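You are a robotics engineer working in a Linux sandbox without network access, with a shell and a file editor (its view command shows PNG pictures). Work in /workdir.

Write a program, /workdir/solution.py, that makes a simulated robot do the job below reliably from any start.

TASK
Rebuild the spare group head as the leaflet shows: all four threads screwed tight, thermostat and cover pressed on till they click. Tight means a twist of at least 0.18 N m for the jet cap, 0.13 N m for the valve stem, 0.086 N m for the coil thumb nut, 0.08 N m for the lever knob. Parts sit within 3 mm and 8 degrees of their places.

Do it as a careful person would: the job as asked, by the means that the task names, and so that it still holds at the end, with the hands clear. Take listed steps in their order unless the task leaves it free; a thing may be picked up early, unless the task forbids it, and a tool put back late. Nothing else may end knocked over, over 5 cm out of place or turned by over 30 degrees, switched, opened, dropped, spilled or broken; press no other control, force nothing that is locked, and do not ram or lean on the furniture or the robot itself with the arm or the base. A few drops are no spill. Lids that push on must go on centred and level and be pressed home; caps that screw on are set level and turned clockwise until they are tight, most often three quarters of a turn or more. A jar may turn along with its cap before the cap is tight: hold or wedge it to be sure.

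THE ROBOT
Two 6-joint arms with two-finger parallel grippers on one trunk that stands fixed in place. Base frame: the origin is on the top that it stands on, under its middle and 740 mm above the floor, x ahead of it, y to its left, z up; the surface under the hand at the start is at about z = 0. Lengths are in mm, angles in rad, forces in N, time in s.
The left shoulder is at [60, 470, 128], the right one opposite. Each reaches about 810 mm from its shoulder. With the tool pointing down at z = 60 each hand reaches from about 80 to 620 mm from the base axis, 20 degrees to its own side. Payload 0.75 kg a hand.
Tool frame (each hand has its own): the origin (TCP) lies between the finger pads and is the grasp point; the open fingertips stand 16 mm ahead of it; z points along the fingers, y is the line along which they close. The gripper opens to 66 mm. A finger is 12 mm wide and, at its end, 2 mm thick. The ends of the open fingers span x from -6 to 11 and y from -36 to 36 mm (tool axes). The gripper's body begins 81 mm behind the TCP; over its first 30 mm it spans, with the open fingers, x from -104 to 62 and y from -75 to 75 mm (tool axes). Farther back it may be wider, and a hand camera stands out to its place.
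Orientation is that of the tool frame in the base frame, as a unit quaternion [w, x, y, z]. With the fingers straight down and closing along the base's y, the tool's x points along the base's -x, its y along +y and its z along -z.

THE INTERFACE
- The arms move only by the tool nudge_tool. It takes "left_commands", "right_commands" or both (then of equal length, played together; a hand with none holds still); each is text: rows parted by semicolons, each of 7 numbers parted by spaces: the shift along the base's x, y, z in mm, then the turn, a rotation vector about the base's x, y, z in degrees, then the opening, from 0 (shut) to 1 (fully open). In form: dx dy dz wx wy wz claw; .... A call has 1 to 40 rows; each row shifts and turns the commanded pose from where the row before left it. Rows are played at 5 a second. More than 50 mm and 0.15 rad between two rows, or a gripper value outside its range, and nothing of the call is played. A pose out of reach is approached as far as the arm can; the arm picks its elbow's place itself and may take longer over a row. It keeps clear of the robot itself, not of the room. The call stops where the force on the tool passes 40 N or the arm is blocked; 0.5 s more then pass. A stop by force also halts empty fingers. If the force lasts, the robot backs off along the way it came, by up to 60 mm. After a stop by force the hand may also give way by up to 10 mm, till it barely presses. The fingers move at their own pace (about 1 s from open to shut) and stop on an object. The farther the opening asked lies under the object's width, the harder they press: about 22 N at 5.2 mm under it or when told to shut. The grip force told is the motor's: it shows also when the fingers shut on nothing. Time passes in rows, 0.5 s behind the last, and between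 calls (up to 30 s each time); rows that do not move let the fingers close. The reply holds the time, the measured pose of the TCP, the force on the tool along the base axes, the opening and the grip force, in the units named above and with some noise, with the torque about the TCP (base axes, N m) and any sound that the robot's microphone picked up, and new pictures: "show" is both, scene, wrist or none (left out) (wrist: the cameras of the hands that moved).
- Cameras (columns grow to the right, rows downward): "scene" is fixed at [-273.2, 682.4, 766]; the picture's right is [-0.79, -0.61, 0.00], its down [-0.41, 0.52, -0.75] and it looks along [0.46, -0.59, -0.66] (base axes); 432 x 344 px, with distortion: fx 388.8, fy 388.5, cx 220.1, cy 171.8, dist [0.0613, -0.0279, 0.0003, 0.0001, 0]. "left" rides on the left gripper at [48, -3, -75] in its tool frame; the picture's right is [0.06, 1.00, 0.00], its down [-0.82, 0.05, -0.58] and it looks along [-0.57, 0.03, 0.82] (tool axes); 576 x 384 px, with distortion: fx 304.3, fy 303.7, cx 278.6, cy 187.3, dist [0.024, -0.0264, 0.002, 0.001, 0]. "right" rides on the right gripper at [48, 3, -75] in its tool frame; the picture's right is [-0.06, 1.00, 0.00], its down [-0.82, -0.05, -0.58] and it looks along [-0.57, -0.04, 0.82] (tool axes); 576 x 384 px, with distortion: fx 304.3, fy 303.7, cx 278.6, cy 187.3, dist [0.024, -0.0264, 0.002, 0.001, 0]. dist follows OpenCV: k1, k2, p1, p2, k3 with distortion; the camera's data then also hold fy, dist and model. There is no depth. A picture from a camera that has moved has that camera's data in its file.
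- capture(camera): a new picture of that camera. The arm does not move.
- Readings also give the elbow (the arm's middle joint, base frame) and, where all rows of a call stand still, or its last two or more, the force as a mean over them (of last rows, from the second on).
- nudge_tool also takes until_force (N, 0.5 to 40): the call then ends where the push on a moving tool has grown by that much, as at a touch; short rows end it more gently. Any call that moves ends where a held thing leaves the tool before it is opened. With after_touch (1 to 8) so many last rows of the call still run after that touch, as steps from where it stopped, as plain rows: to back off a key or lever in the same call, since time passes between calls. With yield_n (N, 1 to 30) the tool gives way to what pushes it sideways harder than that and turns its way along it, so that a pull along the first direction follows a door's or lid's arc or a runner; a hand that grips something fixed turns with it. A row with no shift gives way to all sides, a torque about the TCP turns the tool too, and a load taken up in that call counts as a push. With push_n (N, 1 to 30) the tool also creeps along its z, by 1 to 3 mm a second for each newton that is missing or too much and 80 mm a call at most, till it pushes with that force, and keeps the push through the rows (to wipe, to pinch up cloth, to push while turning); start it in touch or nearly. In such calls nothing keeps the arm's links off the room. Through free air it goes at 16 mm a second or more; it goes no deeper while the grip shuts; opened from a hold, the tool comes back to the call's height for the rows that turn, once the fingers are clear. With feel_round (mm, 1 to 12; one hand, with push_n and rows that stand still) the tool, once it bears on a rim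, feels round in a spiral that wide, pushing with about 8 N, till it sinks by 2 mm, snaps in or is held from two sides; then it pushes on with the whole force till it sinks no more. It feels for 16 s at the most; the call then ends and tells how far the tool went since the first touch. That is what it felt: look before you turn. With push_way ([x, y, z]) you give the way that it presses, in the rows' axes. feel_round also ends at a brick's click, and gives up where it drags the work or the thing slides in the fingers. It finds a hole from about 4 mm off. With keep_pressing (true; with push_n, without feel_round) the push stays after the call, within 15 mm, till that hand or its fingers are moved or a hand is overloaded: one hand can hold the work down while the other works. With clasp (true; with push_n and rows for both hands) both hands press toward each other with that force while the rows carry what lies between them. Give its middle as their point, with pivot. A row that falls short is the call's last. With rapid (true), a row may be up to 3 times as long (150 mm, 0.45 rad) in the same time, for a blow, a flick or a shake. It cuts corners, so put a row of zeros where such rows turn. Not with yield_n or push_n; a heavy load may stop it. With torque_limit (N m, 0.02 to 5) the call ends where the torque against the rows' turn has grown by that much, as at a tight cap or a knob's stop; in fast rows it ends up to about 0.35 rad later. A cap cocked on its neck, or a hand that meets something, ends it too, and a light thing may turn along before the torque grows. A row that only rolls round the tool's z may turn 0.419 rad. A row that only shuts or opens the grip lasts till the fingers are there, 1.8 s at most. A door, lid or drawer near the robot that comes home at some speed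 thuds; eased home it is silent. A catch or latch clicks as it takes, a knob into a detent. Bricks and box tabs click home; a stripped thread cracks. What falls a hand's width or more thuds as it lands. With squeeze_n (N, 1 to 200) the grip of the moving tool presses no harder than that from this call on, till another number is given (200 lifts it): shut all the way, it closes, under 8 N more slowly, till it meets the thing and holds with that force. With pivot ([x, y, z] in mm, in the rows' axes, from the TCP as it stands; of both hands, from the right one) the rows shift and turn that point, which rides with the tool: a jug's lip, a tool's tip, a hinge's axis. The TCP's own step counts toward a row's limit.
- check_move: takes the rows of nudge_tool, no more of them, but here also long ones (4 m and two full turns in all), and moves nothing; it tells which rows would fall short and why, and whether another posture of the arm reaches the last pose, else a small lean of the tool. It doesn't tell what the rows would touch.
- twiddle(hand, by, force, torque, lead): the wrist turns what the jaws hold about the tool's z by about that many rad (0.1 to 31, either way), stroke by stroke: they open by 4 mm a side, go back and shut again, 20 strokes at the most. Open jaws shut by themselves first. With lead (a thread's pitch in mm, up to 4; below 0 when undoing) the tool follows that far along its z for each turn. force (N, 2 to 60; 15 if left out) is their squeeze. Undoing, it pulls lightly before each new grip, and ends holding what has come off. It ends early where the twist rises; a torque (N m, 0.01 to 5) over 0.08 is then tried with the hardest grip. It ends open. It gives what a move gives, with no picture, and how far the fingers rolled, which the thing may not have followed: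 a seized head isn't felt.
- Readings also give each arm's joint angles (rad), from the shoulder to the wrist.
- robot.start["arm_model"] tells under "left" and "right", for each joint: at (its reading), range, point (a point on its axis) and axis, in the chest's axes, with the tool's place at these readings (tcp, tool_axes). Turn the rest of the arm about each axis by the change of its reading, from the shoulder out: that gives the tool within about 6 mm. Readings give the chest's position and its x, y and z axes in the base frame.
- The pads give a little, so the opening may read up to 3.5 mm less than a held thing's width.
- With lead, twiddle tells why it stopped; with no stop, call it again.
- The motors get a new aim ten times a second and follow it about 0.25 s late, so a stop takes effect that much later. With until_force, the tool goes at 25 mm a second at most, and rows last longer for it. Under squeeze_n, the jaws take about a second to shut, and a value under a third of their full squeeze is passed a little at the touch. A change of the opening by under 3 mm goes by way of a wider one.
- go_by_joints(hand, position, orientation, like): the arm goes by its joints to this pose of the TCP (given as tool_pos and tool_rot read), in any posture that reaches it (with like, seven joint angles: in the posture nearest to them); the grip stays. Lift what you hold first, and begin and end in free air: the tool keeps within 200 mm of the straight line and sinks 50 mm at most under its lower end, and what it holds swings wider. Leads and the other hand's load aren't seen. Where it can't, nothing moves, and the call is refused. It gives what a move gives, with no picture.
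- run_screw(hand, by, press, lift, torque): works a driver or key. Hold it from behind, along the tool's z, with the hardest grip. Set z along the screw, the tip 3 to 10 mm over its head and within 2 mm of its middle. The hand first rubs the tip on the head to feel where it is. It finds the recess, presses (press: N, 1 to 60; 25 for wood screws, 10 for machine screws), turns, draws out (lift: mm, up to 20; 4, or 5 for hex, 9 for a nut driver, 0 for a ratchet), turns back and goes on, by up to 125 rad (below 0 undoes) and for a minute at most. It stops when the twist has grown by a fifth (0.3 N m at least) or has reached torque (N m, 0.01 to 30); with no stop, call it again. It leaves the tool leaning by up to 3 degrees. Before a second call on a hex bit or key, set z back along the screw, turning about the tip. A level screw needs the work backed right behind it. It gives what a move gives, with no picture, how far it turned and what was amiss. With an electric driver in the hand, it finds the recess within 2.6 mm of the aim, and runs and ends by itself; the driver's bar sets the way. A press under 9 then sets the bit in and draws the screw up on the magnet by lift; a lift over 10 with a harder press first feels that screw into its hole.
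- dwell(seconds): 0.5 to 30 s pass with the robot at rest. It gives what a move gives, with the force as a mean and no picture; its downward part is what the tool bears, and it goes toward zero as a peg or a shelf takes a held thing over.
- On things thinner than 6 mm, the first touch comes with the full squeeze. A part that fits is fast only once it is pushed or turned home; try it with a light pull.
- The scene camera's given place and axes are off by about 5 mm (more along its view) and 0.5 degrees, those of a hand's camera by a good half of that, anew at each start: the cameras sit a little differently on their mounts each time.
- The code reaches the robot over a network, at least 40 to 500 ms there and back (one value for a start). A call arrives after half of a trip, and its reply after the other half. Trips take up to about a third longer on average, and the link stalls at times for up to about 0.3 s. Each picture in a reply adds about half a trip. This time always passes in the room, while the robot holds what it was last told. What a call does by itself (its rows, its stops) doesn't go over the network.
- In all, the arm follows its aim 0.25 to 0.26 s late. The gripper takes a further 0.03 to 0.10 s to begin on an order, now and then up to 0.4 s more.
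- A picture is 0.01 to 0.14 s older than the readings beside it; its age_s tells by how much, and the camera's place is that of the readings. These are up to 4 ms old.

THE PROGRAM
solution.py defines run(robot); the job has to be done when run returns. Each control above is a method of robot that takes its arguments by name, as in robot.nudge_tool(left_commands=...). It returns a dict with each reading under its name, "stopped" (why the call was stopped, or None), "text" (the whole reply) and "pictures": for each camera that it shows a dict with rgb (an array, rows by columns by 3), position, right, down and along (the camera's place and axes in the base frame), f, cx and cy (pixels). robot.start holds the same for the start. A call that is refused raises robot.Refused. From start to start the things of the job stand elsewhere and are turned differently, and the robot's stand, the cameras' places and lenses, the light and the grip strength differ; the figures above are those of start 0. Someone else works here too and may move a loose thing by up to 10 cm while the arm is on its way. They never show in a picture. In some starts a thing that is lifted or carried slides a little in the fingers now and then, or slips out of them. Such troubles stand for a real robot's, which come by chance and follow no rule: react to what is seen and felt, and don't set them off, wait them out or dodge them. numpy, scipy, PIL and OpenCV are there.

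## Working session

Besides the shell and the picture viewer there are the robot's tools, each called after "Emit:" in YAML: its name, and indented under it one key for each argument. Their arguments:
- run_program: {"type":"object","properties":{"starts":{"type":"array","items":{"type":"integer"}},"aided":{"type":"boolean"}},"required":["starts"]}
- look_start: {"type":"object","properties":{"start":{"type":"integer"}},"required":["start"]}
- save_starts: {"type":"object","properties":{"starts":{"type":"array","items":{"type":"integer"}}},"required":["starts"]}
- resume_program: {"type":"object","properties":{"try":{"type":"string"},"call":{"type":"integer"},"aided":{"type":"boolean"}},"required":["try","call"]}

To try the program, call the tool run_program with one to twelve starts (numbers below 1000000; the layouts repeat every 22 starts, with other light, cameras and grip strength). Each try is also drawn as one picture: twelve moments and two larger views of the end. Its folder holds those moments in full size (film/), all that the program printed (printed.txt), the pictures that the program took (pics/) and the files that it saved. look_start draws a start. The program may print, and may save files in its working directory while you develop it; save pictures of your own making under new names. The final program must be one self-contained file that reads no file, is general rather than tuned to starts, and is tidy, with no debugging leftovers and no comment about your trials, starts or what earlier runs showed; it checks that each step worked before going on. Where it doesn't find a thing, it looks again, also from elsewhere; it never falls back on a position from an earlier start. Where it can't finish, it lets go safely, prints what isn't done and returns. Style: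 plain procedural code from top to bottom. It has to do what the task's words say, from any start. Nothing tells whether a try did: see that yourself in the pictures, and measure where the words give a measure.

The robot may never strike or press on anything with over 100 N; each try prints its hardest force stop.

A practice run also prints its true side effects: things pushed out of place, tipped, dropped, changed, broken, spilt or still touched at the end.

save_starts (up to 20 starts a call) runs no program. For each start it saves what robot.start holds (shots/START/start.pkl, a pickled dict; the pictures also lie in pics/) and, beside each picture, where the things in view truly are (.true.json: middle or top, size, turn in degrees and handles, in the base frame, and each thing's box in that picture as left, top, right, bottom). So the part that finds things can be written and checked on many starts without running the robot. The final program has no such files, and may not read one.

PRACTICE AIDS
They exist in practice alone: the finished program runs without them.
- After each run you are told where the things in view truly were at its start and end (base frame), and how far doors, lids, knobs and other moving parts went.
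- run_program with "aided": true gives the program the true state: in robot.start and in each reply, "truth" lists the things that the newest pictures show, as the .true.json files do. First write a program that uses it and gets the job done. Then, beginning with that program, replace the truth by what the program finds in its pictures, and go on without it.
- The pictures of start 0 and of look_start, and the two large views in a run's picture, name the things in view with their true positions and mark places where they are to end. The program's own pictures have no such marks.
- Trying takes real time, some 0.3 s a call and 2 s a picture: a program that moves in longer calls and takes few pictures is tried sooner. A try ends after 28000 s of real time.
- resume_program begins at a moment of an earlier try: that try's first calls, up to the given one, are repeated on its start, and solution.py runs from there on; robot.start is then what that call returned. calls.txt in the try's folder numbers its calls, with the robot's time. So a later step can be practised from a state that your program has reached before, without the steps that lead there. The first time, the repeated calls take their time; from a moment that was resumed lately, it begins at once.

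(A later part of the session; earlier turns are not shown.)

```bash
cd /workdir && cat src/a_head.py src/b_things.py
```

```text
"""Rebuilds the spare group head with two arms and their hand cameras.

Every thing is known by its shape. The outlines are fitted to the pictures, and one Kalman filter
keeps the poses of the things together with the errors of the arms' joints and camera mounts.
Lengths are in mm and angles in rad; a pose is a 4 x 4 matrix.
"""
import copy
import itertools

import cv2
import numpy as np
from numpy.linalg import inv, norm
from scipy.spatial import ConvexHull
from scipy.spatial.distance import cdist
from scipy.spatial.transform import Rotation

HANDS = ('left', 'right')
DEG = np.pi / 180
STATE = {}   # the robot, its last reply, the filter's covariance
ARMS = {}    # per hand: joint readings, offsets and commands, the opening, what it holds
BODIES = {}  # per name: shapes, parent, pose in the parent, place in the filter


# ---------------------------------------------------------------- poses

def skew(v):
    return np.array([[0, -v[2], v[1]], [v[2], 0, -v[0]], [-v[1], v[0], 0.]])


def pose(position=(0, 0, 0), turn=(0, 0, 0)):
    """The pose at a position, turned by a rotation vector."""
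    result = np.eye(4)
    result[:3, :3] = cv2.Rodrigues(np.array(turn, float))[0]
    result[:3, 3] = position
    return result


def rise(height):
    return pose((0, 0, height))


def spin(angle):
    return pose(turn=(0, 0, angle))


def difference(goal, start):
    """The shift and the rotation vector, in the outer frame, from one pose to another."""
    turn = Rotation.from_matrix(goal[:3, :3] @ start[:3, :3].T).as_rotvec()
    return np.r_[goal[:3, 3] - start[:3, 3], turn]


def between(start, goal, share):
    step = share * difference(goal, start)
    result = pose(turn=step[3:]) @ start
    result[:3, 3] = start[:3, 3] + step[:3]
    return result


def place(frame, points):
    return np.asarray(points, float) @ frame[:3, :3].T + frame[:3, 3]


def adjoint(frame):
    """Takes a small motion from a frame's own axes to the outer frame."""
    result = np.kron(np.eye(2), frame[:3, :3])
    result[:3, 3:] = skew(frame[:3, 3]) @ frame[:3, :3]
    return result


def heading(frame):
    return np.arctan2(frame[1, 0], frame[0, 0])


def tilt(frame):
    return np.arccos(np.clip(frame[2, 2], -1, 1))


# ---------------------------------------------------------------- shapes

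def lathe(profile, x=0., y=0.):
    """A turned shape, from (radius, height) pairs that run from the bottom outward and up."""
    return dict(profile=np.array(profile, float), centre=np.array([x, y, 0.]))


def solid(*side):
    """A turned shape that is closed at both ends."""
    return lathe([(0, side[0][1]), *side, (0, side[-1][1])])


def hollow(bore, depth, *side):
    """A turned shape with a bore in its foot."""
    return lathe([(0, depth), (bore, depth), (bore, 0), *side, (0, side[-1][1])])


def peg(radius, bottom, top):
    return solid((radius, bottom), (radius, top))


def tube(outer, inner, bottom, top, x=0., y=0.):
    return lathe([(inner, bottom), (outer, bottom), (outer, top), (inner, top), (inner, bottom)], x, y)


def hull(corners):
    """A convex shape with its sharp edges and the two faces beside each."""
    skin = ConvexHull(corners)
    normals = skin.equations[:, :3]
    edges = [(*np.delete(triangle, k), face, other)
             for face, triangle in enumerate(skin.simplices) for k, other in enumerate(skin.neighbors[face])
             if other > face and normals[face] @ normals[other] < .999]
    return dict(corners=skin.points, planes=skin.equations, edges=edges)


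def block(*spans):
    return hull(list(itertools.product(*spans)))


def outline(shape, eye, step):
    """Points on the edges that a shape shows to an eye: rows of point, tangent and weight."""
    rows = [np.zeros((0, 7))]

    def line(start, end, weight):
        length = norm(end - start)
        count = min(60, int(length / step) + 1)
        share = (np.arange(count)[:, None] + .5) / count
        rows.append(np.c_[start + share * (end - start), np.tile([*(end - start) / length, weight], (count, 1))])

    if 'lines' in shape:
        for start, end in shape['lines']:
            line(start, end, 1)
    elif 'planes' in shape:
        front = shape['planes'] @ [*eye, 1] > 0
        for i, j, a, b in shape['edges']:
            if front[a] or front[b]:
                line(shape['corners'][i], shape['corners'][j], .4 if front[a] and front[b] else 1)
    else:
        profile, centre = shape['profile'], shape['centre']
        x, y, z = eye - centre
        reach, bearing = np.hypot(x, y), np.arctan2(y, x)
        run = np.diff(profile, axis=0)
        normal = np.c_[run[:, 1], -run[:, 0]] / norm(run, axis=1)[:, None]
        level = normal[:, 1] * z - (normal * profile[:-1]).sum(1)
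        for i in range(0 if (profile[0] == profile[-1]).all() else 1, len(run)):
            radius, height = profile[i]
            angle = np.linspace(0, 2 * np.pi, int(np.clip(2 * np.pi * radius / step, 8, 150)), endpoint=False)
            a, b = (normal[k, 0] * reach * np.cos(angle - bearing) + level[k] > 0 for k in (i - 1, i))
            convex, sharp = run[i] @ normal[i - 1] < 0, normal[i] @ normal[i - 1] < .75
            weight = np.where(a & b, .4 * sharp, 1. * (a ^ b) * convex)
            cos, sin, zero = np.cos(angle), np.sin(angle), 0 * angle
            rows.append(np.c_[centre + np.c_[radius * cos, radius * sin, zero + height],
                              -sin, cos, zero, weight][weight > 0])
        for i in np.flatnonzero((abs(level) < abs(normal[:, 0]) * reach) & (norm(run, axis=1) > .7 * step)):
            for angle in bearing + np.array([-1, 1]) * np.arccos(-level[i] / normal[i, 0] / reach):
                line(*(centre + [r * np.cos(angle), r * np.sin(angle), h] for r, h in profile[i:i + 2]), 1)
    return np.vstack(rows)


def hides(shape, eye, points, slack=.8):
    """Which of the points a shape hides from an eye."""
    result = np.zeros(len(points), bool)
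    length = norm(eye - points, axis=1)
    way = (eye - points) / length[:, None]
    if 'planes' in shape:
        rate = way @ shape['planes'][:, :3].T
        reach = -(points @ shape['planes'][:, :3].T + shape['planes'][:, 3] + .03) / (rate + 1e-12)
        enter, leave = np.where(rate < 0, reach, slack).max(1), np.where(rate >= 0, reach, np.inf).min(1)
        return enter.clip(slack) < np.minimum(leave, length)
    if 'profile' in shape:
        profile, start = shape['profile'], points - shape['centre']
        flat, mixed = (way[:, :2] ** 2).sum(1), (start[:, :2] * way[:, :2]).sum(1)
        closest = (-mixed / (flat + 1e-12)).clip(0, length)
        near = norm(start[:, :2] + closest[:, None] * way[:, :2], axis=1) < profile[:, 0].max() + .1
        if not near.any():
            return result
        start, way, length = start[near], way[near], length[near, None]
        (r0, z0), (dr, dz) = profile[:-1].T, np.diff(profile, axis=0).T
        u, v = r0 * dz + dr * (start[:, 2:] - z0), dr * way[:, 2:]
        a = dz ** 2 * flat[near, None] - v * v + 1e-12
        b = dz ** 2 * mixed[near, None] - u * v
        square = np.where(dz == 0, 0, b * b - a * (dz ** 2 * (start[:, :2] ** 2).sum(1)[:, None] - u * u))
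        for sign in (-1, 1):
            t = (sign * np.sqrt(square.clip(0)) - b) / a
            r = np.hypot(start[:, :1] + t * way[:, :1], start[:, 1:2] + t * way[:, 1:2]) - r0
            share = (r * dr + (start[:, 2:] + t * way[:, 2:] - z0) * dz) / (dr * dr + dz * dz)
            result[near] |= ((square >= 0) & (t > slack) & (t < length) & (abs(share - .5) <= .5)
                             & (abs(r - share * dr) < .05)).any(1)
    return result


# ---------------------------------------------------------------- the things of the job

# The head's frame: origin on the table under the middle of the brass disc, x toward the lever.
JET, VALVE, LEVER = (29.2, 0), (-25.8, 0), (101.2, 0)
HEATER_1, HEATER_2, PROBE, SWITCH = (15.9, 37.9), (-15.9, 37.9), (-15.7, -38), (16, -38)
DISC_TOP = 62.
HEAD = [block((-78, 116), (-71.8, 71.8), (7.7, 7.9)),
        lathe([(0, 30), (58.4, 30), (58.4, 49.7), (54.9, 49.7), (54.9, 60.5), (53.4, 62), (0, 62)]),
        tube(7.8, 5.7, 62, 83.9, *HEATER_1), tube(7.8, 5.7, 62, 83.9, *HEATER_2),
        tube(8.7, 4.4, 62, 73.8, *JET), tube(8.75, 6.45, 62, 73.8, *VALVE),
        tube(6.35, 4, 62, 83.9, *PROBE), tube(10.7, 8.7, 62, 66.9, *SWITCH),
        lathe([(0, 45), (3.8, 45), (3.8, 87.3), (7, 87.3), (7, 89.3), (4, 89.3), (4, 98.4), (3, 99.4), (0, 99.4)],
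              *LEVER)]

# The mat's frame: origin on the table under the mat's middle, x along its short side.
MAT_TOP = 8.
SEAL = [tube(12.75, 9.6, 0, 4)]
HEATER = [solid((2.9, 0), (3.5, 1.5), (3.5, 21)), solid((6.5, 21), (6.9, 22.5), (6.9, 37))]
HEXAGON = [(radius * np.sin(a), radius * np.cos(a), z)
           for a in np.arange(6) * np.pi / 3 for radius, z in ((6, 11), (6, 20.5))]


def part(shapes, slot, socket, mouth, seat, width, grip, **more):
    """slot: its place on the mat. mouth, seat: its foot's height in the head as it meets its socket, and at home.
    width, grip: how wide it is where the fingertips take it, and how far that is above its foot.
    More: flats (first and step of the turns at which it has flats), alike (either end may be up), click,
    tight (twist) with start (height on the start of its thread), rim (radius of a wall to grip), over (least
    height to come in at), waist (width and grip of a second hold), hand and driver (who places and turns it)."""
    return dict(shapes=shapes, slot=slot, socket=socket, mouth=mouth, seat=seat, width=width, grip=grip, **more)


PARTS = {
    'jet seal': part(SEAL, (26, -126, 15), JET, 74, 62, 25, 0, alike=True),
    'valve seal': part(SEAL, (78, -126, 15), VALVE, 74, 62, 25, 0, alike=True),
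    'jet': part([peg(3.8, 0, 11), hull(HEXAGON), tube(.9, .8, 20.6, 21)], (-26, -126, 8), JET, 74, 63, 11, 13,
                flats=(30, 60)),
    'strainer': part([hollow(7.2, 14, (8.15, 0), (8.15, 15), (7.3, 16))], (-78, -126, 8), JET, 84, 74, 16, 5),
    'jet cap': part([hollow(10, 25, (13.3, 0), (13.3, 28.3), (11.6, 30))], (-78, -70, 8), JET, 90, 66, 26.6, 14,
                    tight=.18, start=70),
    'plunger': part([solid((4.9, 0), (5.85, 1.5), (5.85, 23.9), (5.2, 25.9), (2.8, 25.9), (2.8, 31.3), (1.75, 32.5))],
                    (-26, -70, 8), VALVE, 74, 62, 11.5, 15),
    'spring': part([tube(4.95, 4, 0, 12.9)], (26, -70, 8), VALVE, 95, 88, 9.6, 4, alike=True),
    'valve stem': part([hollow(9.5, 10, (13.25, 0), (13.25, 13.6), (8.2, 13.6), (8.2, 43.6), (3.85, 43.6),
                               (3.85, 58.8), (3.1, 59.5))], (78, -70, 8), VALVE, 102, 66, 26.5, 4, tight=.13, start=70,
                       waist=(16.4, 24)),
    'first heater': part(HEATER, (-26, -14, 8), HEATER_1, 84, 63, 14, 24),
    'second heater': part(HEATER, (-78, -14, 8), HEATER_2, 84, 63, 14, 24),
    'thermostat': part([solid((8.1, 0), (8.1, 17.1), (7, 20.1), (2.6, 20.1), (2.6, 20.4))],
                       (78, -14, 8), SWITCH, 67, 62, 15.8, 9, click=True),
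    'probe': part([solid((2.1, 0), (2.7, 1.5), (2.7, 20.5)), solid((6, 20.5), (6.35, 22), (6.35, 37.8))],
                  (26, -14, 8), PROBE, 84, 63, 12.7, 24),
    'coil': part([block((-14.8, 14.8), (-14.8, 14.8), (0, 31.6)), lathe([(9.9, 31.7), (8.9, 31.7), (8.9, 31.3)]),
                  lathe([(8.9, .3), (8.9, -.1), (9.9, -.1)])],
                 (-68, 52, 8), VALVE, 110, 80, 30, 20, flats=(0, 90), over=140, alike=True),
    'washer': part([tube(10.45, 5, 0, 4)], (-5, 52, 15), VALVE, 126, 112, 21, 0, alike=True),
    'thumb nut': part([tube(10.55, 4.6, 0, 10.5)], (55, 52, 8), VALVE, 126, 116, 21, 3, tight=.086, start=123,
                      alike=True),
    'jacket': part([tube(57.8, 56.3, 0, 80)], None, (0, 0), 62, 50, 2, 62, hand='right', rim=57, over=140, alike=True),
    'lever knob': part([hollow(4.4, 10, (10.55, 0), (10.6, 10.4), (12.65, 28.5), (11.7, 33.8), (6, 38))],
                       (55, 122, 8), LEVER, 101, 89, 24.5, 20, tight=.08, start=96, driver='right'),
    'cover': part([solid((60, 0), (60.3, 17.5), (58, 19.8), (14.4, 19.8), (14.4, 32.5), (12.9, 34))],
                  None, (0, 0), 130, 118, 29, 22, click=True, hand='right'),
}


def corners_of(name):
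    """Points that span a part, in its own frame."""
    circle = np.arange(16) * np.pi / 8
    return np.vstack([[(r * np.cos(a), r * np.sin(a), z) for r, z in shape['profile'] for a in circle]
                      if 'profile' in shape else shape['corners'] for shape in PARTS[name]['shapes']])


CORNERS = {name: corners_of(name) for name in PARTS}
TOP = {name: corners[:, 2].max() for name, corners in CORNERS.items()}


def stand(radius, pin, name):
    return lathe([(0, 8), (radius, 8), (radius, 14.9), (pin, 14.9), (pin, 18.3), (0, 18.3)], *PARTS[name]['slot'][:2])


def cup(outer, inner, top, name):
    return tube(outer, inner, MAT_TOP, top, *PARTS[name]['slot'][:2])


MAT = [block((-104, 103.7), (-158.5, 160.2), (7.7, 7.9)),
       stand(10.7, 8.5, 'jet seal'), stand(10.7, 8.5, 'valve seal'), stand(6.9, 2.9, 'washer'),
       lathe([(0, 8), (2.4, 8), (2.4, 13.5), (0, 13.5)], *PARTS['spring']['slot'][:2]),
       cup(7.8, 5, 19, 'jet'), cup(9.65, 6.9, 14.9, 'plunger'), cup(6.9, 4, 21.5, 'probe'),
       cup(8.9, 6, 21.5, 'first heater'), cup(8.9, 6, 21.5, 'second heater')]

# ---------------------------------------------------------------- the robot

SHOULDER = dict(left=np.array([60, 470, 128.]), right=np.array([60, -470, 128.]))
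LINKS = np.array([(0, 0, 0), (0, 0, 0), (59.5, 0, 300), (0, 0, 200), (0, 0, 100), (0, 0, 199.85)])
PITCHING = np.array([0, 1, 1, 0, 1, 0], bool)
CLOCKWISE = dict(left=-1., right=1.)  # the sense of the other joints, about the tool's z
TIP = 16.                           # the fingertips' place along the tool's z
FULL_OPENING = 66.
DOWN = pose(turn=(0, np.pi, 0))     # fingers down, the camera looking along +x
FINGER = [(8.22, 1.58, TIP), (8.22, 0, TIP), (-1.67, 0, TIP), (-1.67, 1.58, TIP),
          (21.4, 30.2, -50), (21.4, 6.6, -50), (-25.8, 6.6, -50), (-25.8, 30.2, -50)]
KNUCKLE = list(itertools.product((-30, 26), (5, 50), (-80, -39)))
GRIPPER = block((-104, 62), (-75, 75), (-200, -81))


def both_fingers(points, opening):
    return [(np.array(points, float) + (0, opening / 2, 0)) * (1, side, 1) for side in (-1, 1)]


def finger_solids(opening):
    padded = [np.add(corner, margin) for corner in FINGER for margin in itertools.product((-.6, .6), repeat=3)]
    return [hull(points) for piece in (padded, KNUCKLE) for points in both_fingers(piece, opening)]


def finger_edges(opening):
    return [dict(lines=[(p[0], .6 * p[0] + .4 * p[4]), (p[1], p[2]), (p[2], .5 * p[2] + .5 * p[6])])
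            for p in both_fingers(FINGER, opening)]


def kinematics(hand, angles):
    """The tool's pose at these joint angles, and each joint's motion as a column (shift at the origin, turn)."""
    frame, columns = pose(SHOULDER[hand]), []
    for link, angle, pitching in zip(LINKS, angles, PITCHING):
        axis = np.array([0, 1., 0] if pitching else [0, 0, CLOCKWISE[hand]])
        frame = frame @ pose(link, axis * angle)
        axis = frame[:3, :3] @ axis
        columns.append([*skew(frame[:3, 3]) @ axis, *axis])
    return frame, np.array(columns).T


def posture(hand, tool):
    """The joint angles for a tool pose, with the elbow up and the wrist bent down."""
    x, y, z = place(tool, -LINKS[5]) - SHOULDER[hand]
    upper, fore, kink = norm(LINKS[2]), LINKS[3, 2] + LINKS[4, 2], np.arctan2(LINKS[2, 0], LINKS[2, 2])
    bend = np.arccos(np.clip((x * x + y * y + z * z - upper ** 2 - fore ** 2) / (2 * upper * fore), -1, 1))
    waist = np.arctan2(y, x)
    shoulder = np.arctan2(np.hypot(x, y), z) - np.arctan2(fore * np.sin(bend), upper + fore * np.cos(bend)) - kink
    wrist = (inv(spin(waist) @ pose(turn=(0, shoulder + bend + kink, 0))) @ tool)[:3, :3]
    twist, pitch, turn = np.arctan2(wrist[1, 2], wrist[0, 2]), np.arccos(wrist[2, 2]), np.arctan2(wrist[2, 1], -wrist[2, 0])
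    return np.array([waist, shoulder, bend + kink, twist, pitch, turn]) * np.where(PITCHING, 1, CLOCKWISE[hand])


def rates_at(columns, frame):
    """How each joint shifts and turns a frame that rides with the tool."""
    return adjoint(pose(-frame[:3, 3])) @ columns


def joint_angles(reply, hand):
    """The six joint readings, sharpened by the reading of the tool's pose."""
    angles = np.delete(np.array(reply[hand + '_joint angles'], float), 2)
    w, x, y, z = reply[hand + '_tool_rot']
    told = pose(reply[hand + '_tool_pos'], Rotation.from_quat([x, y, z, w]).as_rotvec())
    tool, columns = kinematics(hand, angles)
    weight = 1 / np.array([.12, .12, .12, .0008, .0008, .0008])
    rates = rates_at(columns, tool) * weight[:, None]
    return angles + np.linalg.solve(rates.T @ rates + np.eye(6) / .0007 ** 2,
                                    rates.T @ (weight * difference(told, tool)))
```

```bash
cd /workdir && cat src/e_motion.py src/dev.py
```

```text
# ---------------------------------------------------------------- moving

JOINT_NOISE = np.array([.7, 2.5, 1.2, 3, 3.5, 2]) / 1000  # how far from its aim a driven joint comes to rest
IDLE = np.array([.5, .7, .5, .3, .3, .3])                 # how near its band's edge a joint that stands is left
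LEARNING = np.array([.6, .6, .6, .3, .3, .3])             # the share of a joint's miss that is allowed for next time
STIFFNESS = np.array([43, 265, 227, 10, 37, 10]) * 1000.   # N mm per rad
ROUGH = spread(1.2, 1.2, .2, .5)                          # what counts as equally bad errors on the way ...
FINE = spread(.4, .5, 1, 2)                               # ... just before a touch ...
UPRIGHT = spread(.5, .8, .25, 1)                          # ... and along a part or its socket
PLACE_ONLY = spread(1, 1, 1e4, 1e4)
FINGERTIPS = rise(TIP)
COMFORT = np.array([(-2.6, -.75, 1.1, -1.2, .7, -2.5), (2.6, 1.1, 2.75, 1.2, 1.95, 2.5)])
STRETCHED = .55                                           # an elbow straighter than this is hard to steer
# Kept clear of, as upright cylinders (x, y, radius, top): the robot's own feet and the stretch where the leaflet leans.
KEEP_OUT = [(*SHOULDER[hand][:2], 80, 160) for hand in HANDS] + [(0, 0, 55, 110)] + [
    (x, y, 45, top) for x, top in ((380, 110), (450, 260)) for y in range(-240, 241, 60)]


class Trouble(Exception):
    """A step did not work; it can be tried again."""


class Unfinished(Exception):
    """The job cannot go on."""


def call(control, **arguments):
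    reply = getattr(STATE['robot'], control)(**arguments)
    take_readings(reply)
    STATE['heard'] += [sound for sound in ('snap', 'pop') if sound in reply.get('heard', '')]
    return reply


def slack(hand, angles):
    """By friction each joint rests anywhere in a band beside its command: the bands' middles and half widths."""
    reach = norm(kinematics(hand, angles)[0][:2, 3] - SHOULDER[hand][:2])
    return (np.array([0, .07 * reach - 22, 5, 0, 1, 0]) / 1000 + ARMS[hand]['sag'],
            np.array([3.3, 5 + .03 * reach, 5.5, 3.5, 4, 1.5]) / 1000)


def lead(hand):
    """Per joint, from -1 to 1: toward which edge of its band the command pulls it."""
    arm = ARMS[hand]
    middle, half = slack(hand, arm['angles'])
    return np.clip((arm['command'] + middle - arm['angles']) / half, -1, 1)


def rows_between(hand, first, second):
    step = difference(kinematics(hand, second)[0], kinematics(hand, first)[0])
    count = int(max(norm(step[:3]) / 48, norm(step[3:]) / .145)) + 1
    return [np.r_[step[:3], step[3:] / DEG] / count] * count


def as_commands(hand, rows):
    claw = ARMS[hand]['claw']
    return {hand + '_commands': ';'.join(' '.join('%.4f' % value for value in (*row, claw)) for row in rows)}


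def resting_command(hand):
    """The command in the middle of each joint's band. A stop leaves the command about there."""
    angles = ARMS[hand]['angles']
    return angles - slack(hand, angles)[0]


def follow(hand, path, take_up=.0005, opening=None, rest=1, touch=False, relax=False, **options):
    """Plays a path of joint angles, each command set ahead of its joint by the friction band."""
    arm = ARMS[hand]
    if any(angles[2] < min(STRETCHED, arm['angles'][2]) for angles in path):
        raise Trouble(f'the {hand} arm does not reach that far')
    if opening is not None:
        arm['claw'] = float(np.clip(opening / FULL_OPENING, 0, 1))
    previous, side, command, rows = arm['angles'], lead(hand), arm['command'], []
    for angles in path:
        driven = abs(angles - previous) > 1e-5
        side = np.clip(side + 2 * (angles - previous) / take_up * len(path) ** .5, -1, 1)
        middle, half = slack(hand, angles)
        aim = np.where(driven | relax, angles - middle + half * side * np.where(driven, 1, IDLE), command)
        rows += rows_between(hand, command, aim)
        previous, command = angles, aim
    rows += [np.zeros(6)] * rest
    start = arm['angles']
    for first in range(0, len(rows), 40):
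        reply = call('nudge_tool', **as_commands(hand, rows[first:first + 40]), **options)
        if reply['stopped'] or 'out of reach' in reply['text']:
            arm.update(command=resting_command(hand), adrift=True)
            if 'left the tool' in (reply['stopped'] or ''):
                raise Trouble('it slipped out of the fingers')
            return False
    arm['command'] = command
    if path and not touch:
        asked, missed = previous - start, driven * (arm['angles'] - previous)
        stuck = driven & (abs(asked) > .0005) & ((arm['angles'] - start) * asked < .3 * asked ** 2)
        if arm['adrift']:
            arm.update(command=command + missed, adrift=False)
        else:
            arm['sag'] = arm['sag'] + LEARNING * (missed.clip(-.015, .015) - .4 * stuck * side * half)
    return True


def anchor_command(hand):
    """Sets the commanded pose outright, to where the tool is, so that it is known exactly."""
    reply = STATE['reply']
    angles = ARMS[hand]['angles']
    call('go_by_joints', hand=hand, position=reply[hand + '_tool_pos'], orientation=reply[hand + '_tool_rot'],
         like=reply[hand + '_joint angles'])
    ARMS[hand].update(command=angles, adrift=False)


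def solve(hand, angles, goal, carried, tolerance=ROUGH, free=slice(None)):
    """The joint readings, near these, at which a frame that rides with the tool comes closest to a goal."""
    angles = angles.copy()
    for _ in range(25):
        tool, columns = kinematics(hand, angles + ARMS[hand]['offsets'])
        frame = tool @ BODIES[hand]['pose'] @ carried
        rates = rates_at(columns, frame)[:, free] / tolerance[:, None]
        step = np.linalg.lstsq(rates, difference(goal, frame) / tolerance, rcond=None)[0]
        angles[free] += step / max(1, norm(step) / .3)
        if norm(step) < 1e-4:
            break
    return angles


def miss(hand, goal, carried):
    return difference(goal, where(hand) @ carried)


def joint_rates(hand, carried):
    arm = ARMS[hand]
    return rates_at(kinematics(hand, arm['angles'] + arm['offsets'])[1], where(hand) @ carried)


def steer(hand, goal, carried, tolerance=UPRIGHT, pace=8., **options):
    """A short straight move. Joints that would have to turn back through their friction band stay as they are,
    where the others can make up for them."""
    start = where(hand) @ carried
    error = difference(goal, start)
    rates = joint_rates(hand, carried) / tolerance[:, None]
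    side, half = lead(hand), slack(hand, ARMS[hand]['angles'])[1]

    def cost(free):
        step = np.linalg.lstsq(rates[:, free], error / tolerance, rcond=None)[0]
        doubt = (JOINT_NOISE[free] + .1 * half[free] * abs(np.sign(step) - side[free])) * norm(rates[:, free], axis=0)
        return norm(rates[:, free] @ step - error / tolerance) ** 2 + norm(doubt) ** 2

    free = min((list(joints) for size in range(1, 7) for joints in itertools.combinations(range(6), size)), key=cost)
    count = int(max(norm(error[:3]) / pace, norm(error[3:]) / .1)) + 1
    path = [ARMS[hand]['angles']]
    for row in range(count):
        path.append(solve(hand, path[-1], between(start, goal, (row + 1) / count), carried, tolerance, free))
    return follow(hand, path[1:], **options)


def settle(hand, goal, carried, across, up, tries=5):
    """Corrects until the carried frame lies this close to its goal."""
    for attempt in range(tries + 1):
        error = miss(hand, goal, carried)
        if norm(error[:2]) < across and abs(error[2]) < up:
            return True
        if attempt == tries or not steer(hand, goal, carried, ROUGH if norm(error[:2]) > 3 else FINE):
            return False


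def line_up(hand, goal, carried, within=.3, tries=6):
    """Sets waist and elbow so that the shoulder alone will lower the carried frame onto its goal."""
    for attempt in range(tries + 1):
        angles, rates = ARMS[hand]['angles'], joint_rates(hand, carried)
        aim = solve(hand, angles, goal, carried, PLACE_ONLY, [0, 1, 2])
        aside = abs(aim - angles) * norm(rates[:2] - np.outer(rates[:2, 1], rates[2] / rates[2, 1]), axis=0)
        if norm(aside) < within + .03 * attempt:
            return True
        if attempt == tries or not follow(hand, [np.where(aside > within / 2, aim, angles)]):
            return False


def lower(hand, depth, carried, pace=3., **options):
    """Lowers the carried frame by the shoulder alone."""
    step = np.eye(6)[1] * depth / -joint_rates(hand, carried)[2, 1]
    shares = np.linspace(0, 1, int(abs(depth) / pace) + 2)[1:]
    return follow(hand, [ARMS[hand]['angles'] + share * step for share in shares], touch=True, **options)


def press(hand, force, carried):
    """Pushes straight down on the carried frame with a force, reached in steps. No force lets the arm go slack."""
    angles = ARMS[hand]['angles']
    bend = -force * joint_rates(hand, carried)[2] / STIFFNESS
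    return follow(hand, [angles + share * bend for share in np.linspace(0, 1, int(force / 4) + 2)[1:]], touch=True,
                  relax=True)


def ease(hand):
    """Sets each command to the middle of its joint's band, where the arm neither pushes nor creeps."""
    aim = resting_command(hand)
    call('nudge_tool', **as_commands(hand, rows_between(hand, ARMS[hand]['command'], aim)))
    ARMS[hand]['command'] = aim


def wrist_angle(hand):
    """How far the last joint stands clockwise, seen from above."""
    return CLOCKWISE[hand] * ARMS[hand]['angles'][5]


def roll(hand, angle, **options):
    """Turns the last joint alone until its command stands at this angle, clockwise."""
    arm = ARMS[hand]
    turn = angle - CLOCKWISE[hand] * arm['command'][5]
    count = int(abs(turn) / .4) + 1
    row = np.r_[0, 0, 0, kinematics(hand, arm['command'])[0][:3, 2] * turn / count / DEG]
    stopped = call('nudge_tool', **as_commands(hand, [row] * count), **options)['stopped']
    arm['command'] = resting_command(hand) if stopped else np.r_[arm['command'][:5], CLOCKWISE[hand] * angle]
    return not stopped


def twist(hand):
    """The torque with which the hand turns clockwise, in N m."""
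    return -np.dot(STATE['reply'][hand + '_torque'], kinematics(hand, ARMS[hand]['angles'])[0][:3, 2])


def lift(hand, height, **options):
    return steer(hand, rise(height) @ where(hand) @ FINGERTIPS, FINGERTIPS, **options)


def pillars(names):
    """These things as upright cylinders: rows of x, y, radius and top."""
    rows = []
    for name in names:
        frame = where(name)
        for shape in BODIES[name]['shapes']:
            if 'profile' in shape:
                for radius, height in shape['profile']:
                    x, y, z = place(frame, shape['centre'] + (0, 0, height))
                    rows.append((x, y, radius, z + radius * norm(frame[2, :2])))
            elif name in PARTS:
                corners = place(frame, shape['corners'])
                middle = corners.mean(0)[:2]
                rows.append((*middle, norm(corners[:, :2] - middle, axis=1).max(), corners[:, 2].max()))
    rows = np.reshape(rows, (-1, 4))
    covered = ((norm(rows[:, None, :2] - rows[:, :2], axis=2) < 1) & (rows[:, None, 2:] <= rows[:, 2:] + .01).all(2)
               & (rows[:, None, 2:].sum(2) < rows[:, 2:].sum(1)))
    return rows[~covered.any(1)]


def obstacles(but=None):
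    return np.r_[pillars(name for name, body in BODIES.items() if name != but and body['parent'] not in HANDS),
                 KEEP_OUT]


def travel(hand, goal, carried=FINGERTIPS, berth=75., **options):
    """A long move: up over what stands between, across and down. The carried frame is the lowest thing moved."""
    arm, start, things = ARMS[hand], where(hand) @ carried, obstacles()[:-len(KEEP_OUT)]
    line = np.linspace(start[:2, 3], goal[:2, 3], 30)
    near = norm(line[:, None] - things[:, :2], axis=2).min(0) - things[:, 2] < berth
    height = things[near, 3].max(initial=0) + 22
    corners = [start, *(rise(max(0, height - end[2, 3])) @ end for end in (start, goal)), goal]
    path = [arm['angles']]
    for first, second in zip(corners, corners[1:]):
        origin, step = path[-1], difference(second, first)
        swing = posture(hand, second @ inv(BODIES[hand]['pose'] @ carried)) - arm['offsets'] - origin
        size = max(norm(step[:3]) / 32, norm(step[3:]) / .11, abs(swing).max() / .16)
        if size > .1:
            for share in np.linspace(0, 1, int(size) + 3)[1:]:
                share = (share + np.sin(np.pi / 2 * share) ** 2) / 2
                frame = kinematics(hand, origin + share * swing + arm['offsets'])[0] @ BODIES[hand]['pose'] @ carried
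                frame[:3, 3] = first[:3, 3] + share * step[:3]
                path.append(solve(hand, origin + share * swing, frame, carried))
    if not follow(hand, path[1:], take_up=.015, rest=2, **options) and (
            STATE['reply']['stopped'] or norm(miss(hand, goal, carried)[:3]) > 15):
        raise Trouble(STATE['reply']['stopped'] or f'the {hand} hand did not get there')


def strain(hand, tool):
    """How far a tool pose takes the joints out of their comfortable ranges."""
    angles = posture(hand, tool) - ARMS[hand]['offsets']
    return norm((angles - angles.clip(*COMFORT)) / .06) ** 2 + 4 * (1 - np.cos(angles[5]))


def reachable(hand, tools):
    """Whether the arm can take the tool to each of these poses in turn."""
    previous = ARMS[hand]['command']
    poses = [kinematics(hand, previous)[0]]
    for tool in tools:
        angles = posture(hand, tool) - ARMS[hand]['offsets']
        if angles[2] < STRETCHED + .1:
            return False
        count = int(abs(angles - previous).max() / .8) + 2
        line = np.linspace(poses[-1][:3, 3], kinematics(hand, angles)[0][:3, 3], count)
        for position, step in list(zip(line, np.linspace(previous, angles, count)))[1:]:
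            poses.append(kinematics(hand, step)[0])
            poses[-1][:3, 3] = position
        previous = angles
    rows = [difference(second, first) / (1, 1, 1, DEG, DEG, DEG) for first, second in zip(poses, poses[1:])]
    return 'fall short' not in STATE['robot'].check_move(**as_commands(hand, rows))['text']


def fingers(hand, opening, **options):
    return follow(hand, [], opening=opening, **options)


def floor_under(spots):
    """The height of the known surface under each of these points."""
    heights = np.zeros(len(spots))
    for name in ('mat', 'head'):
        inside = place(inv(where(name)), spots)[:, :2]
        corners = BODIES[name]['shapes'][0]['corners'][:, :2]
        heights[((inside > corners.min(0)) & (inside < corners.max(0))).all(1)] = MAT_TOP
    heights[norm(inside, axis=1) < 54] = DISC_TOP
    return heights


def crowding(tool, opening, things):
    """How hard the hand would crowd the things, and the surface under it, at this tool pose."""
    rungs = np.linspace(FINGER[:4], FINGER[4:], 12).reshape(4 * 12, 3)
    knuckle = list(itertools.product(np.linspace(-30, 26, 6), np.linspace(5, 50, 5), [-39]))
    body = list(itertools.product(np.linspace(-104, 62, 12), np.linspace(-75, 75, 10), [-78]))
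    camera = [(66, y, -62) for y in (-24, 0, 24)]
    points = place(tool, np.vstack([*both_fingers(rungs, opening), *both_fingers(knuckle, opening), body, camera]))
    things = things[things[:, 3] > points[:, 2].min() - 8]
    gap = np.maximum(cdist(points[:, :2], things[:, :2]) - things[:, 2], points[:, 2:] - things[:, 3])
    return ((8 - gap.min(0)).clip(0) ** 2).sum() + 10 * max(0, (floor_under(points) - points[:, 2]).max()) ** 2


# ======== DEV ONLY
import pickle, time, os, traceback, sys
np.set_printoptions(suppress=True, linewidth=200, precision=2)
DEV = dict(calls=0, n=0, truth={})
def log(*a):
    with open('log.txt', 'a') as f: print(*a, file=f)
def _wrap(name, after):
    f = globals()[name]
    def g(*a, **k):
        r = f(*a, **k); after(r, *a, **k); return r
    globals()[name] = g
def _call(r, control, **k):
    DEV['calls'] += 1
    t = r.get('truth')
    if t:
        for x in (t['things'] if isinstance(t, dict) else t): DEV['truth'].setdefault(DEV['calls'], []).append(x)
    extra = [l for l in r['text'].split('\n') if not any(l.startswith(p) for p in ('clock', 'left_', 'right_', 'chest', 'left joints', 'right joints', 'stops so far'))]
    if r['stopped'] or control not in ('nudge_tool', 'go_by_joints') or any(l.strip() and 'picture' not in l for l in extra):
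        log('   !', DEV['calls'], control, {a: b for a, b in k.items() if 'commands' not in a}, r['stopped'], '|', ' / '.join(l for l in extra if not l.startswith('stopped'))[:700], *([r[k['hand'] + '_tool_pos'], r[k['hand'] + '_grip_width'], r['clock']] if control == 'twiddle' else []))
    with open('calls.pkl', 'ab') as f: pickle.dump((DEV['calls'], control, k, {a: b for a, b in r.items() if a != 'pictures'}, {h: dict(a) for h, a in ARMS.items()}), f)
_wrap('call', _call)
def _mv(tag):
    def after(r, hand, goal, carried=FINGERTIPS, *a, **k):
        e = -miss(hand, goal, carried); rp = STATE['reply']
        log('  %d %s %s t%.0f z%.1f err %5.2f %5.2f %5.2f rot %4.1f %4.1f %4.1f lead %s w%.1f F%s' % (DEV['calls'], hand[0], tag, rp['clock'], goal[2, 3], *e[:3], *e[3:] / DEG, ''.join('+' if x > .6 else '-' if x < -.6 else '0' for x in lead(hand)), rp[hand + '_grip_width'], rp[hand + '_ft_force']))
    return after
_wrap('steer', _mv('st')); _wrap('travel', _mv('TR'))
def _fing(r, hand, opening, *a, **k): log('  %d fingers %.1f -> %.1f F%.1f' % (DEV['calls'], opening, ARMS[hand]['opening'], STATE['reply'][hand + '_gripper_force']))
_wrap('fingers', _fing)
def _pos(tag):
    def after(r, hand, *a, **k):
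        n = DEV.get('part'); rp = STATE['reply']
        log('  %d %s %s %s t%.0f -> %s at' % (DEV['calls'], hand[0], tag, a[0] if np.isscalar(a[0]) else '', rp['clock'], r), in_head(n), 'tilt', (inv(where('head')) @ where(n))[:2, 2] / DEG, ''.join('+' if x > .6 else '-' if x < -.6 else '0' for x in lead(hand)), 'w%.1f F%s' % (rp[hand + '_grip_width'], rp[hand + '_ft_force']))
    return after
_wrap('line_up', _pos('LU')); _wrap('lower', _pos('LO')); _wrap('press', _pos('PR'))
def _roll(r, hand, angle, *a, **k):
    rp = STATE['reply']; n = DEV.get('part'); T = [x for x in (rp.get('truth') or []) if n.split()[-1] in x['name']]
    log('  %d RO %.2f t%.0f -> %s %.3f tw %.2f w%.1f tip' % (DEV['calls'], angle, rp['clock'], r, wrist_angle(hand), twist(hand), rp[hand + '_grip_width']), (inv(home(n, 0)) @ where(hand) @ FINGERTIPS)[:3, 3], 'F', rp[hand + '_ft_force'], *[(x['yaw'], x['tilt'], x['foot_top_z'][0]) for x in T[:1]])
_wrap('roll', _roll)
_wrap('plan', lambda r, h, n, *a: log('  grasp none', h, DEV.pop('checks', 0)) if r[0] is None else log('  grasp turn %.0f lean %.0f checks %d swing %.0f' % (heading(r[0] @ DOWN) / DEG, np.arccos(-r[0][2, 2]) / DEG, DEV.pop('checks', 0), heading(inv(where('head')) @ r[1]) / DEG)))
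def _init(self, *a): Exception.__init__(self, *a); log('## %s: %s  call %d t%.0f' % (type(self).__name__, a[0], DEV['calls'], STATE['reply']['clock']))
Trouble.__init__ = Unfinished.__init__ = _init
def _desc(n): f = where(n); return 'at %s tilt %.0f axis %s' % (f[:3, 3], tilt(f) / DEG, f[:3, 2])
def _truth(n):
    k = max(DEV['truth'], default=None)
    return [(x['name'], x['centre'], x['tilt']) for x in DEV['truth'].get(k, []) if n.split()[-1] in x['name']]
_wrap('refine', lambda r, n, *a: log('    refine %.2f' % r, _desc(n)))
_wrap('choose', lambda r, n, v, f, c, reach: log('  SR', STATE['working'], n, c, 'near' if reach < 100 else 'far', '-> %.2f' % r, _desc(n), 't%.0f cpu %.0f' % (STATE['reply']['clock'], time.process_time()), _truth(n)))
_wrap('calibrate_mount', lambda r, h: log('  mount', h, r))
_wrap('locate', lambda r, h, n, *a: log('  locate', h, n, r, _desc(n), 'yaw %.0f' % (heading(where(n)) / DEG)))
def _chk(r, *a): DEV['checks'] = DEV.get('checks', 0) + 1; DEV['calls'] += 0
_wrap('reachable', _chk)
def _fit(q, view, names, *a, **k):
    caller = sys._getframe(2).f_code.co_name
    if caller == 'refine': return
    if caller == 'look' and len(names) == 1 and view.get('logged'):
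        DEV['loose'] = difference(where(names[0]), view['logged'][names[0]]) / (1, 1, 1, DEG, DEG, DEG); return
    view['logged'] = {m: where(m) for m in BODIES}
    DEV['n'] += 1; hand = view['hand']
    held = [n for n in names if BODIES[n]['parent'] == hand]
    log(' LOOK %d call %d' % (DEV['n'], DEV['calls']), ' '.join('%s %.2f/%d' % (n.replace(' ', '_'), x, c) for n, (x, c) in q.items() if c > 3 and (x < .5 or n in held or n in ('head', 'mat', DEV.get('part')))), *[difference(BODIES[n]['pose'] @ rise(0), pose(turn=(0, 0, 0)))[:3] for n in held], *[BODIES[n]['pose'][:2, 2] / DEG for n in held])
    n = DEV.get('part')
    if n in BODIES and 'head' in BODIES and DEV['calls'] in DEV['truth']:
        T = DEV['truth'][DEV['calls']]; H = [x for x in T if 'head' in x['name']]
        if H and 'head' in names:
            Hf = pose((*H[0]['centre'][:2], 0), (0, 0, H[0]['yaw'] * DEG)) @ pose((-19, 0, 0)); est = place(inv(where('head')) @ where(n), (0, 0, TOP[n] / 2))
            c = min(T, key=lambda x: norm(place(inv(Hf), x['centre']) - est) + 100 * (n.split()[-1] not in x['name']))
            if n.split()[-1] in c['name']: log('    truth', c['name'], place(inv(Hf), c['centre']), 'tilt', c['tilt'], 'yaw', c['yaw'], c['foot_top_z'], 'est', est, {a: b for a, b in c.items() if a not in ('name', 'centre', 'size', 'yaw', 'tilt', 'foot_top_z', 'box')})
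    with open('look%03d.pkl' % DEV['n'], 'wb') as f:
        pickle.dump(dict(view={a: view[a] for a in ('rgb', 'f', 'fy', 'cx', 'cy', 'dist', 'hand')}, seen={a: view['seen'][a].astype(np.float32) for a in ('spots', 'found')} if 'seen' in view else None, names=names, q=q, part=DEV.get('part'), opening=ARMS[hand]['opening'], poses={m: where(m) for m in BODIES}, parents={m: b['parent'] for m, b in BODIES.items()}, call=DEV['calls']), f)
_wrap('fit', _fit)
_wrap('showing', lambda r, v, n: DEV.setdefault('sh', []).append(r[0]))
_wrap('look', lambda r, h, a, n, d: log('    shows %.2f' % DEV['sh'][-2], *(('LOOSE %.2f' % r, DEV['loose']) if r != DEV['sh'][-2] else ('(%.2f)' % DEV['sh'][-1],))))
def checkpoint(tag):
    log('== %s  call %d  t %.0f' % (tag, DEV['calls'], STATE['reply']['clock']))
    with open('ck%04d.pkl' % DEV['calls'], 'wb') as f: pickle.dump((STATE['cov'], {a: b for a, b in STATE.items() if a not in ('robot', 'reply', 'cov')}, ARMS, BODIES, DEV['calls']), f)
def _mark(name):
    f = globals()[name]
    def g(*a, **k):
        for x in a:
            if isinstance(x, str) and x in PARTS: DEV['part'] = x
        checkpoint(name + ' ' + ' '.join(x for x in a if isinstance(x, str))); return f(*a, **k)
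    globals()[name] = g
for _n in ('pick', 'insert', 'screw', 'release', 'find', 'bring', 'set_down', 'let_go'): _mark(_n)
def resume(robot, path):
    cov, st, arms, bodies, DEV['calls'] = pickle.load(open(path, 'rb'))
    STATE.update(st, robot=robot, reply=robot.start, cov=cov); ARMS.update(arms); BODIES.clear(); BODIES.update(bodies)
    for n, b in BODIES.items():
        if n in PARTS: b['shapes'] = PARTS[n]['shapes']
        if n == 'head': b['shapes'] = HEAD
        if n == 'mat': b['shapes'] = MAT
    take_readings(robot.start)
_run = run
def run(robot):
    try: script(robot)
    except Exception:
        log(traceback.format_exc()); print(traceback.format_exc()[-600:])
    log('END calls', DEV['calls'], 'clock', STATE['reply']['clock'], 'cpu', time.process_time())
def which(robot):
    d = [norm(np.subtract(s['left_tool_pos'] + s['right_tool_pos'], robot.start['left_tool_pos'] + robot.start['right_tool_pos'])) + abs(s['pictures']['scene']['f'] - robot.start['pictures']['scene']['f']) for s in (pickle.load(open('/workdir/shots/%d/start.pkl' % k, 'rb')) for k in range(20))]
    return int(np.argmin(d))
_follow = follow
def follow(hand, path, **k):
    n = DEV.get('part')
    if n in DEV.get('drop', ()) and BODIES[n]['parent'] == hand and k.get('take_up') == .015:
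        DEV['drop'].remove(n); cut = int(DEV['rng'].integers(3, min(len(path) - 3, 20)))
        arm = ARMS[hand]; real = globals()['as_commands']
        def fake(h, rows):
            text = real(h, rows)[h + '_commands'].split(';')
            return {h + '_commands': ';'.join(r if i < len(text) - 4 else r.rsplit(' ', 1)[0] + ' %.3f' % min(1, (BODIES[n]['span'] + 8) / 66) for i, r in enumerate(text))}
        globals()['as_commands'] = fake
        try: _follow(hand, path[:cut + 3], take_up=.015, rest=1)
        finally: globals()['as_commands'] = real
        _follow(hand, [], rest=4); _follow(hand, [], rest=5, opening=0)
        log('DROP', n, 'row', cut, 'of', len(path), 'from', where(n)[:3, 3])
        raise Trouble('dropped on purpose')
    return _follow(hand, path, **k)
def chain(robot, names, drop):
    k = int(os.getcwd().split('start')[-1]); DEV.update(drop=set(drop), rng=np.random.default_rng(k))
    begin(robot); survey()
    for name in names:
        DEV['part'] = name
        try: fit_part(name); log('## DONE', name, 't%.0f' % STATE['reply']['clock'])
        except Unfinished:
            let_go(name)
    stand_by(STATE['working'])
```

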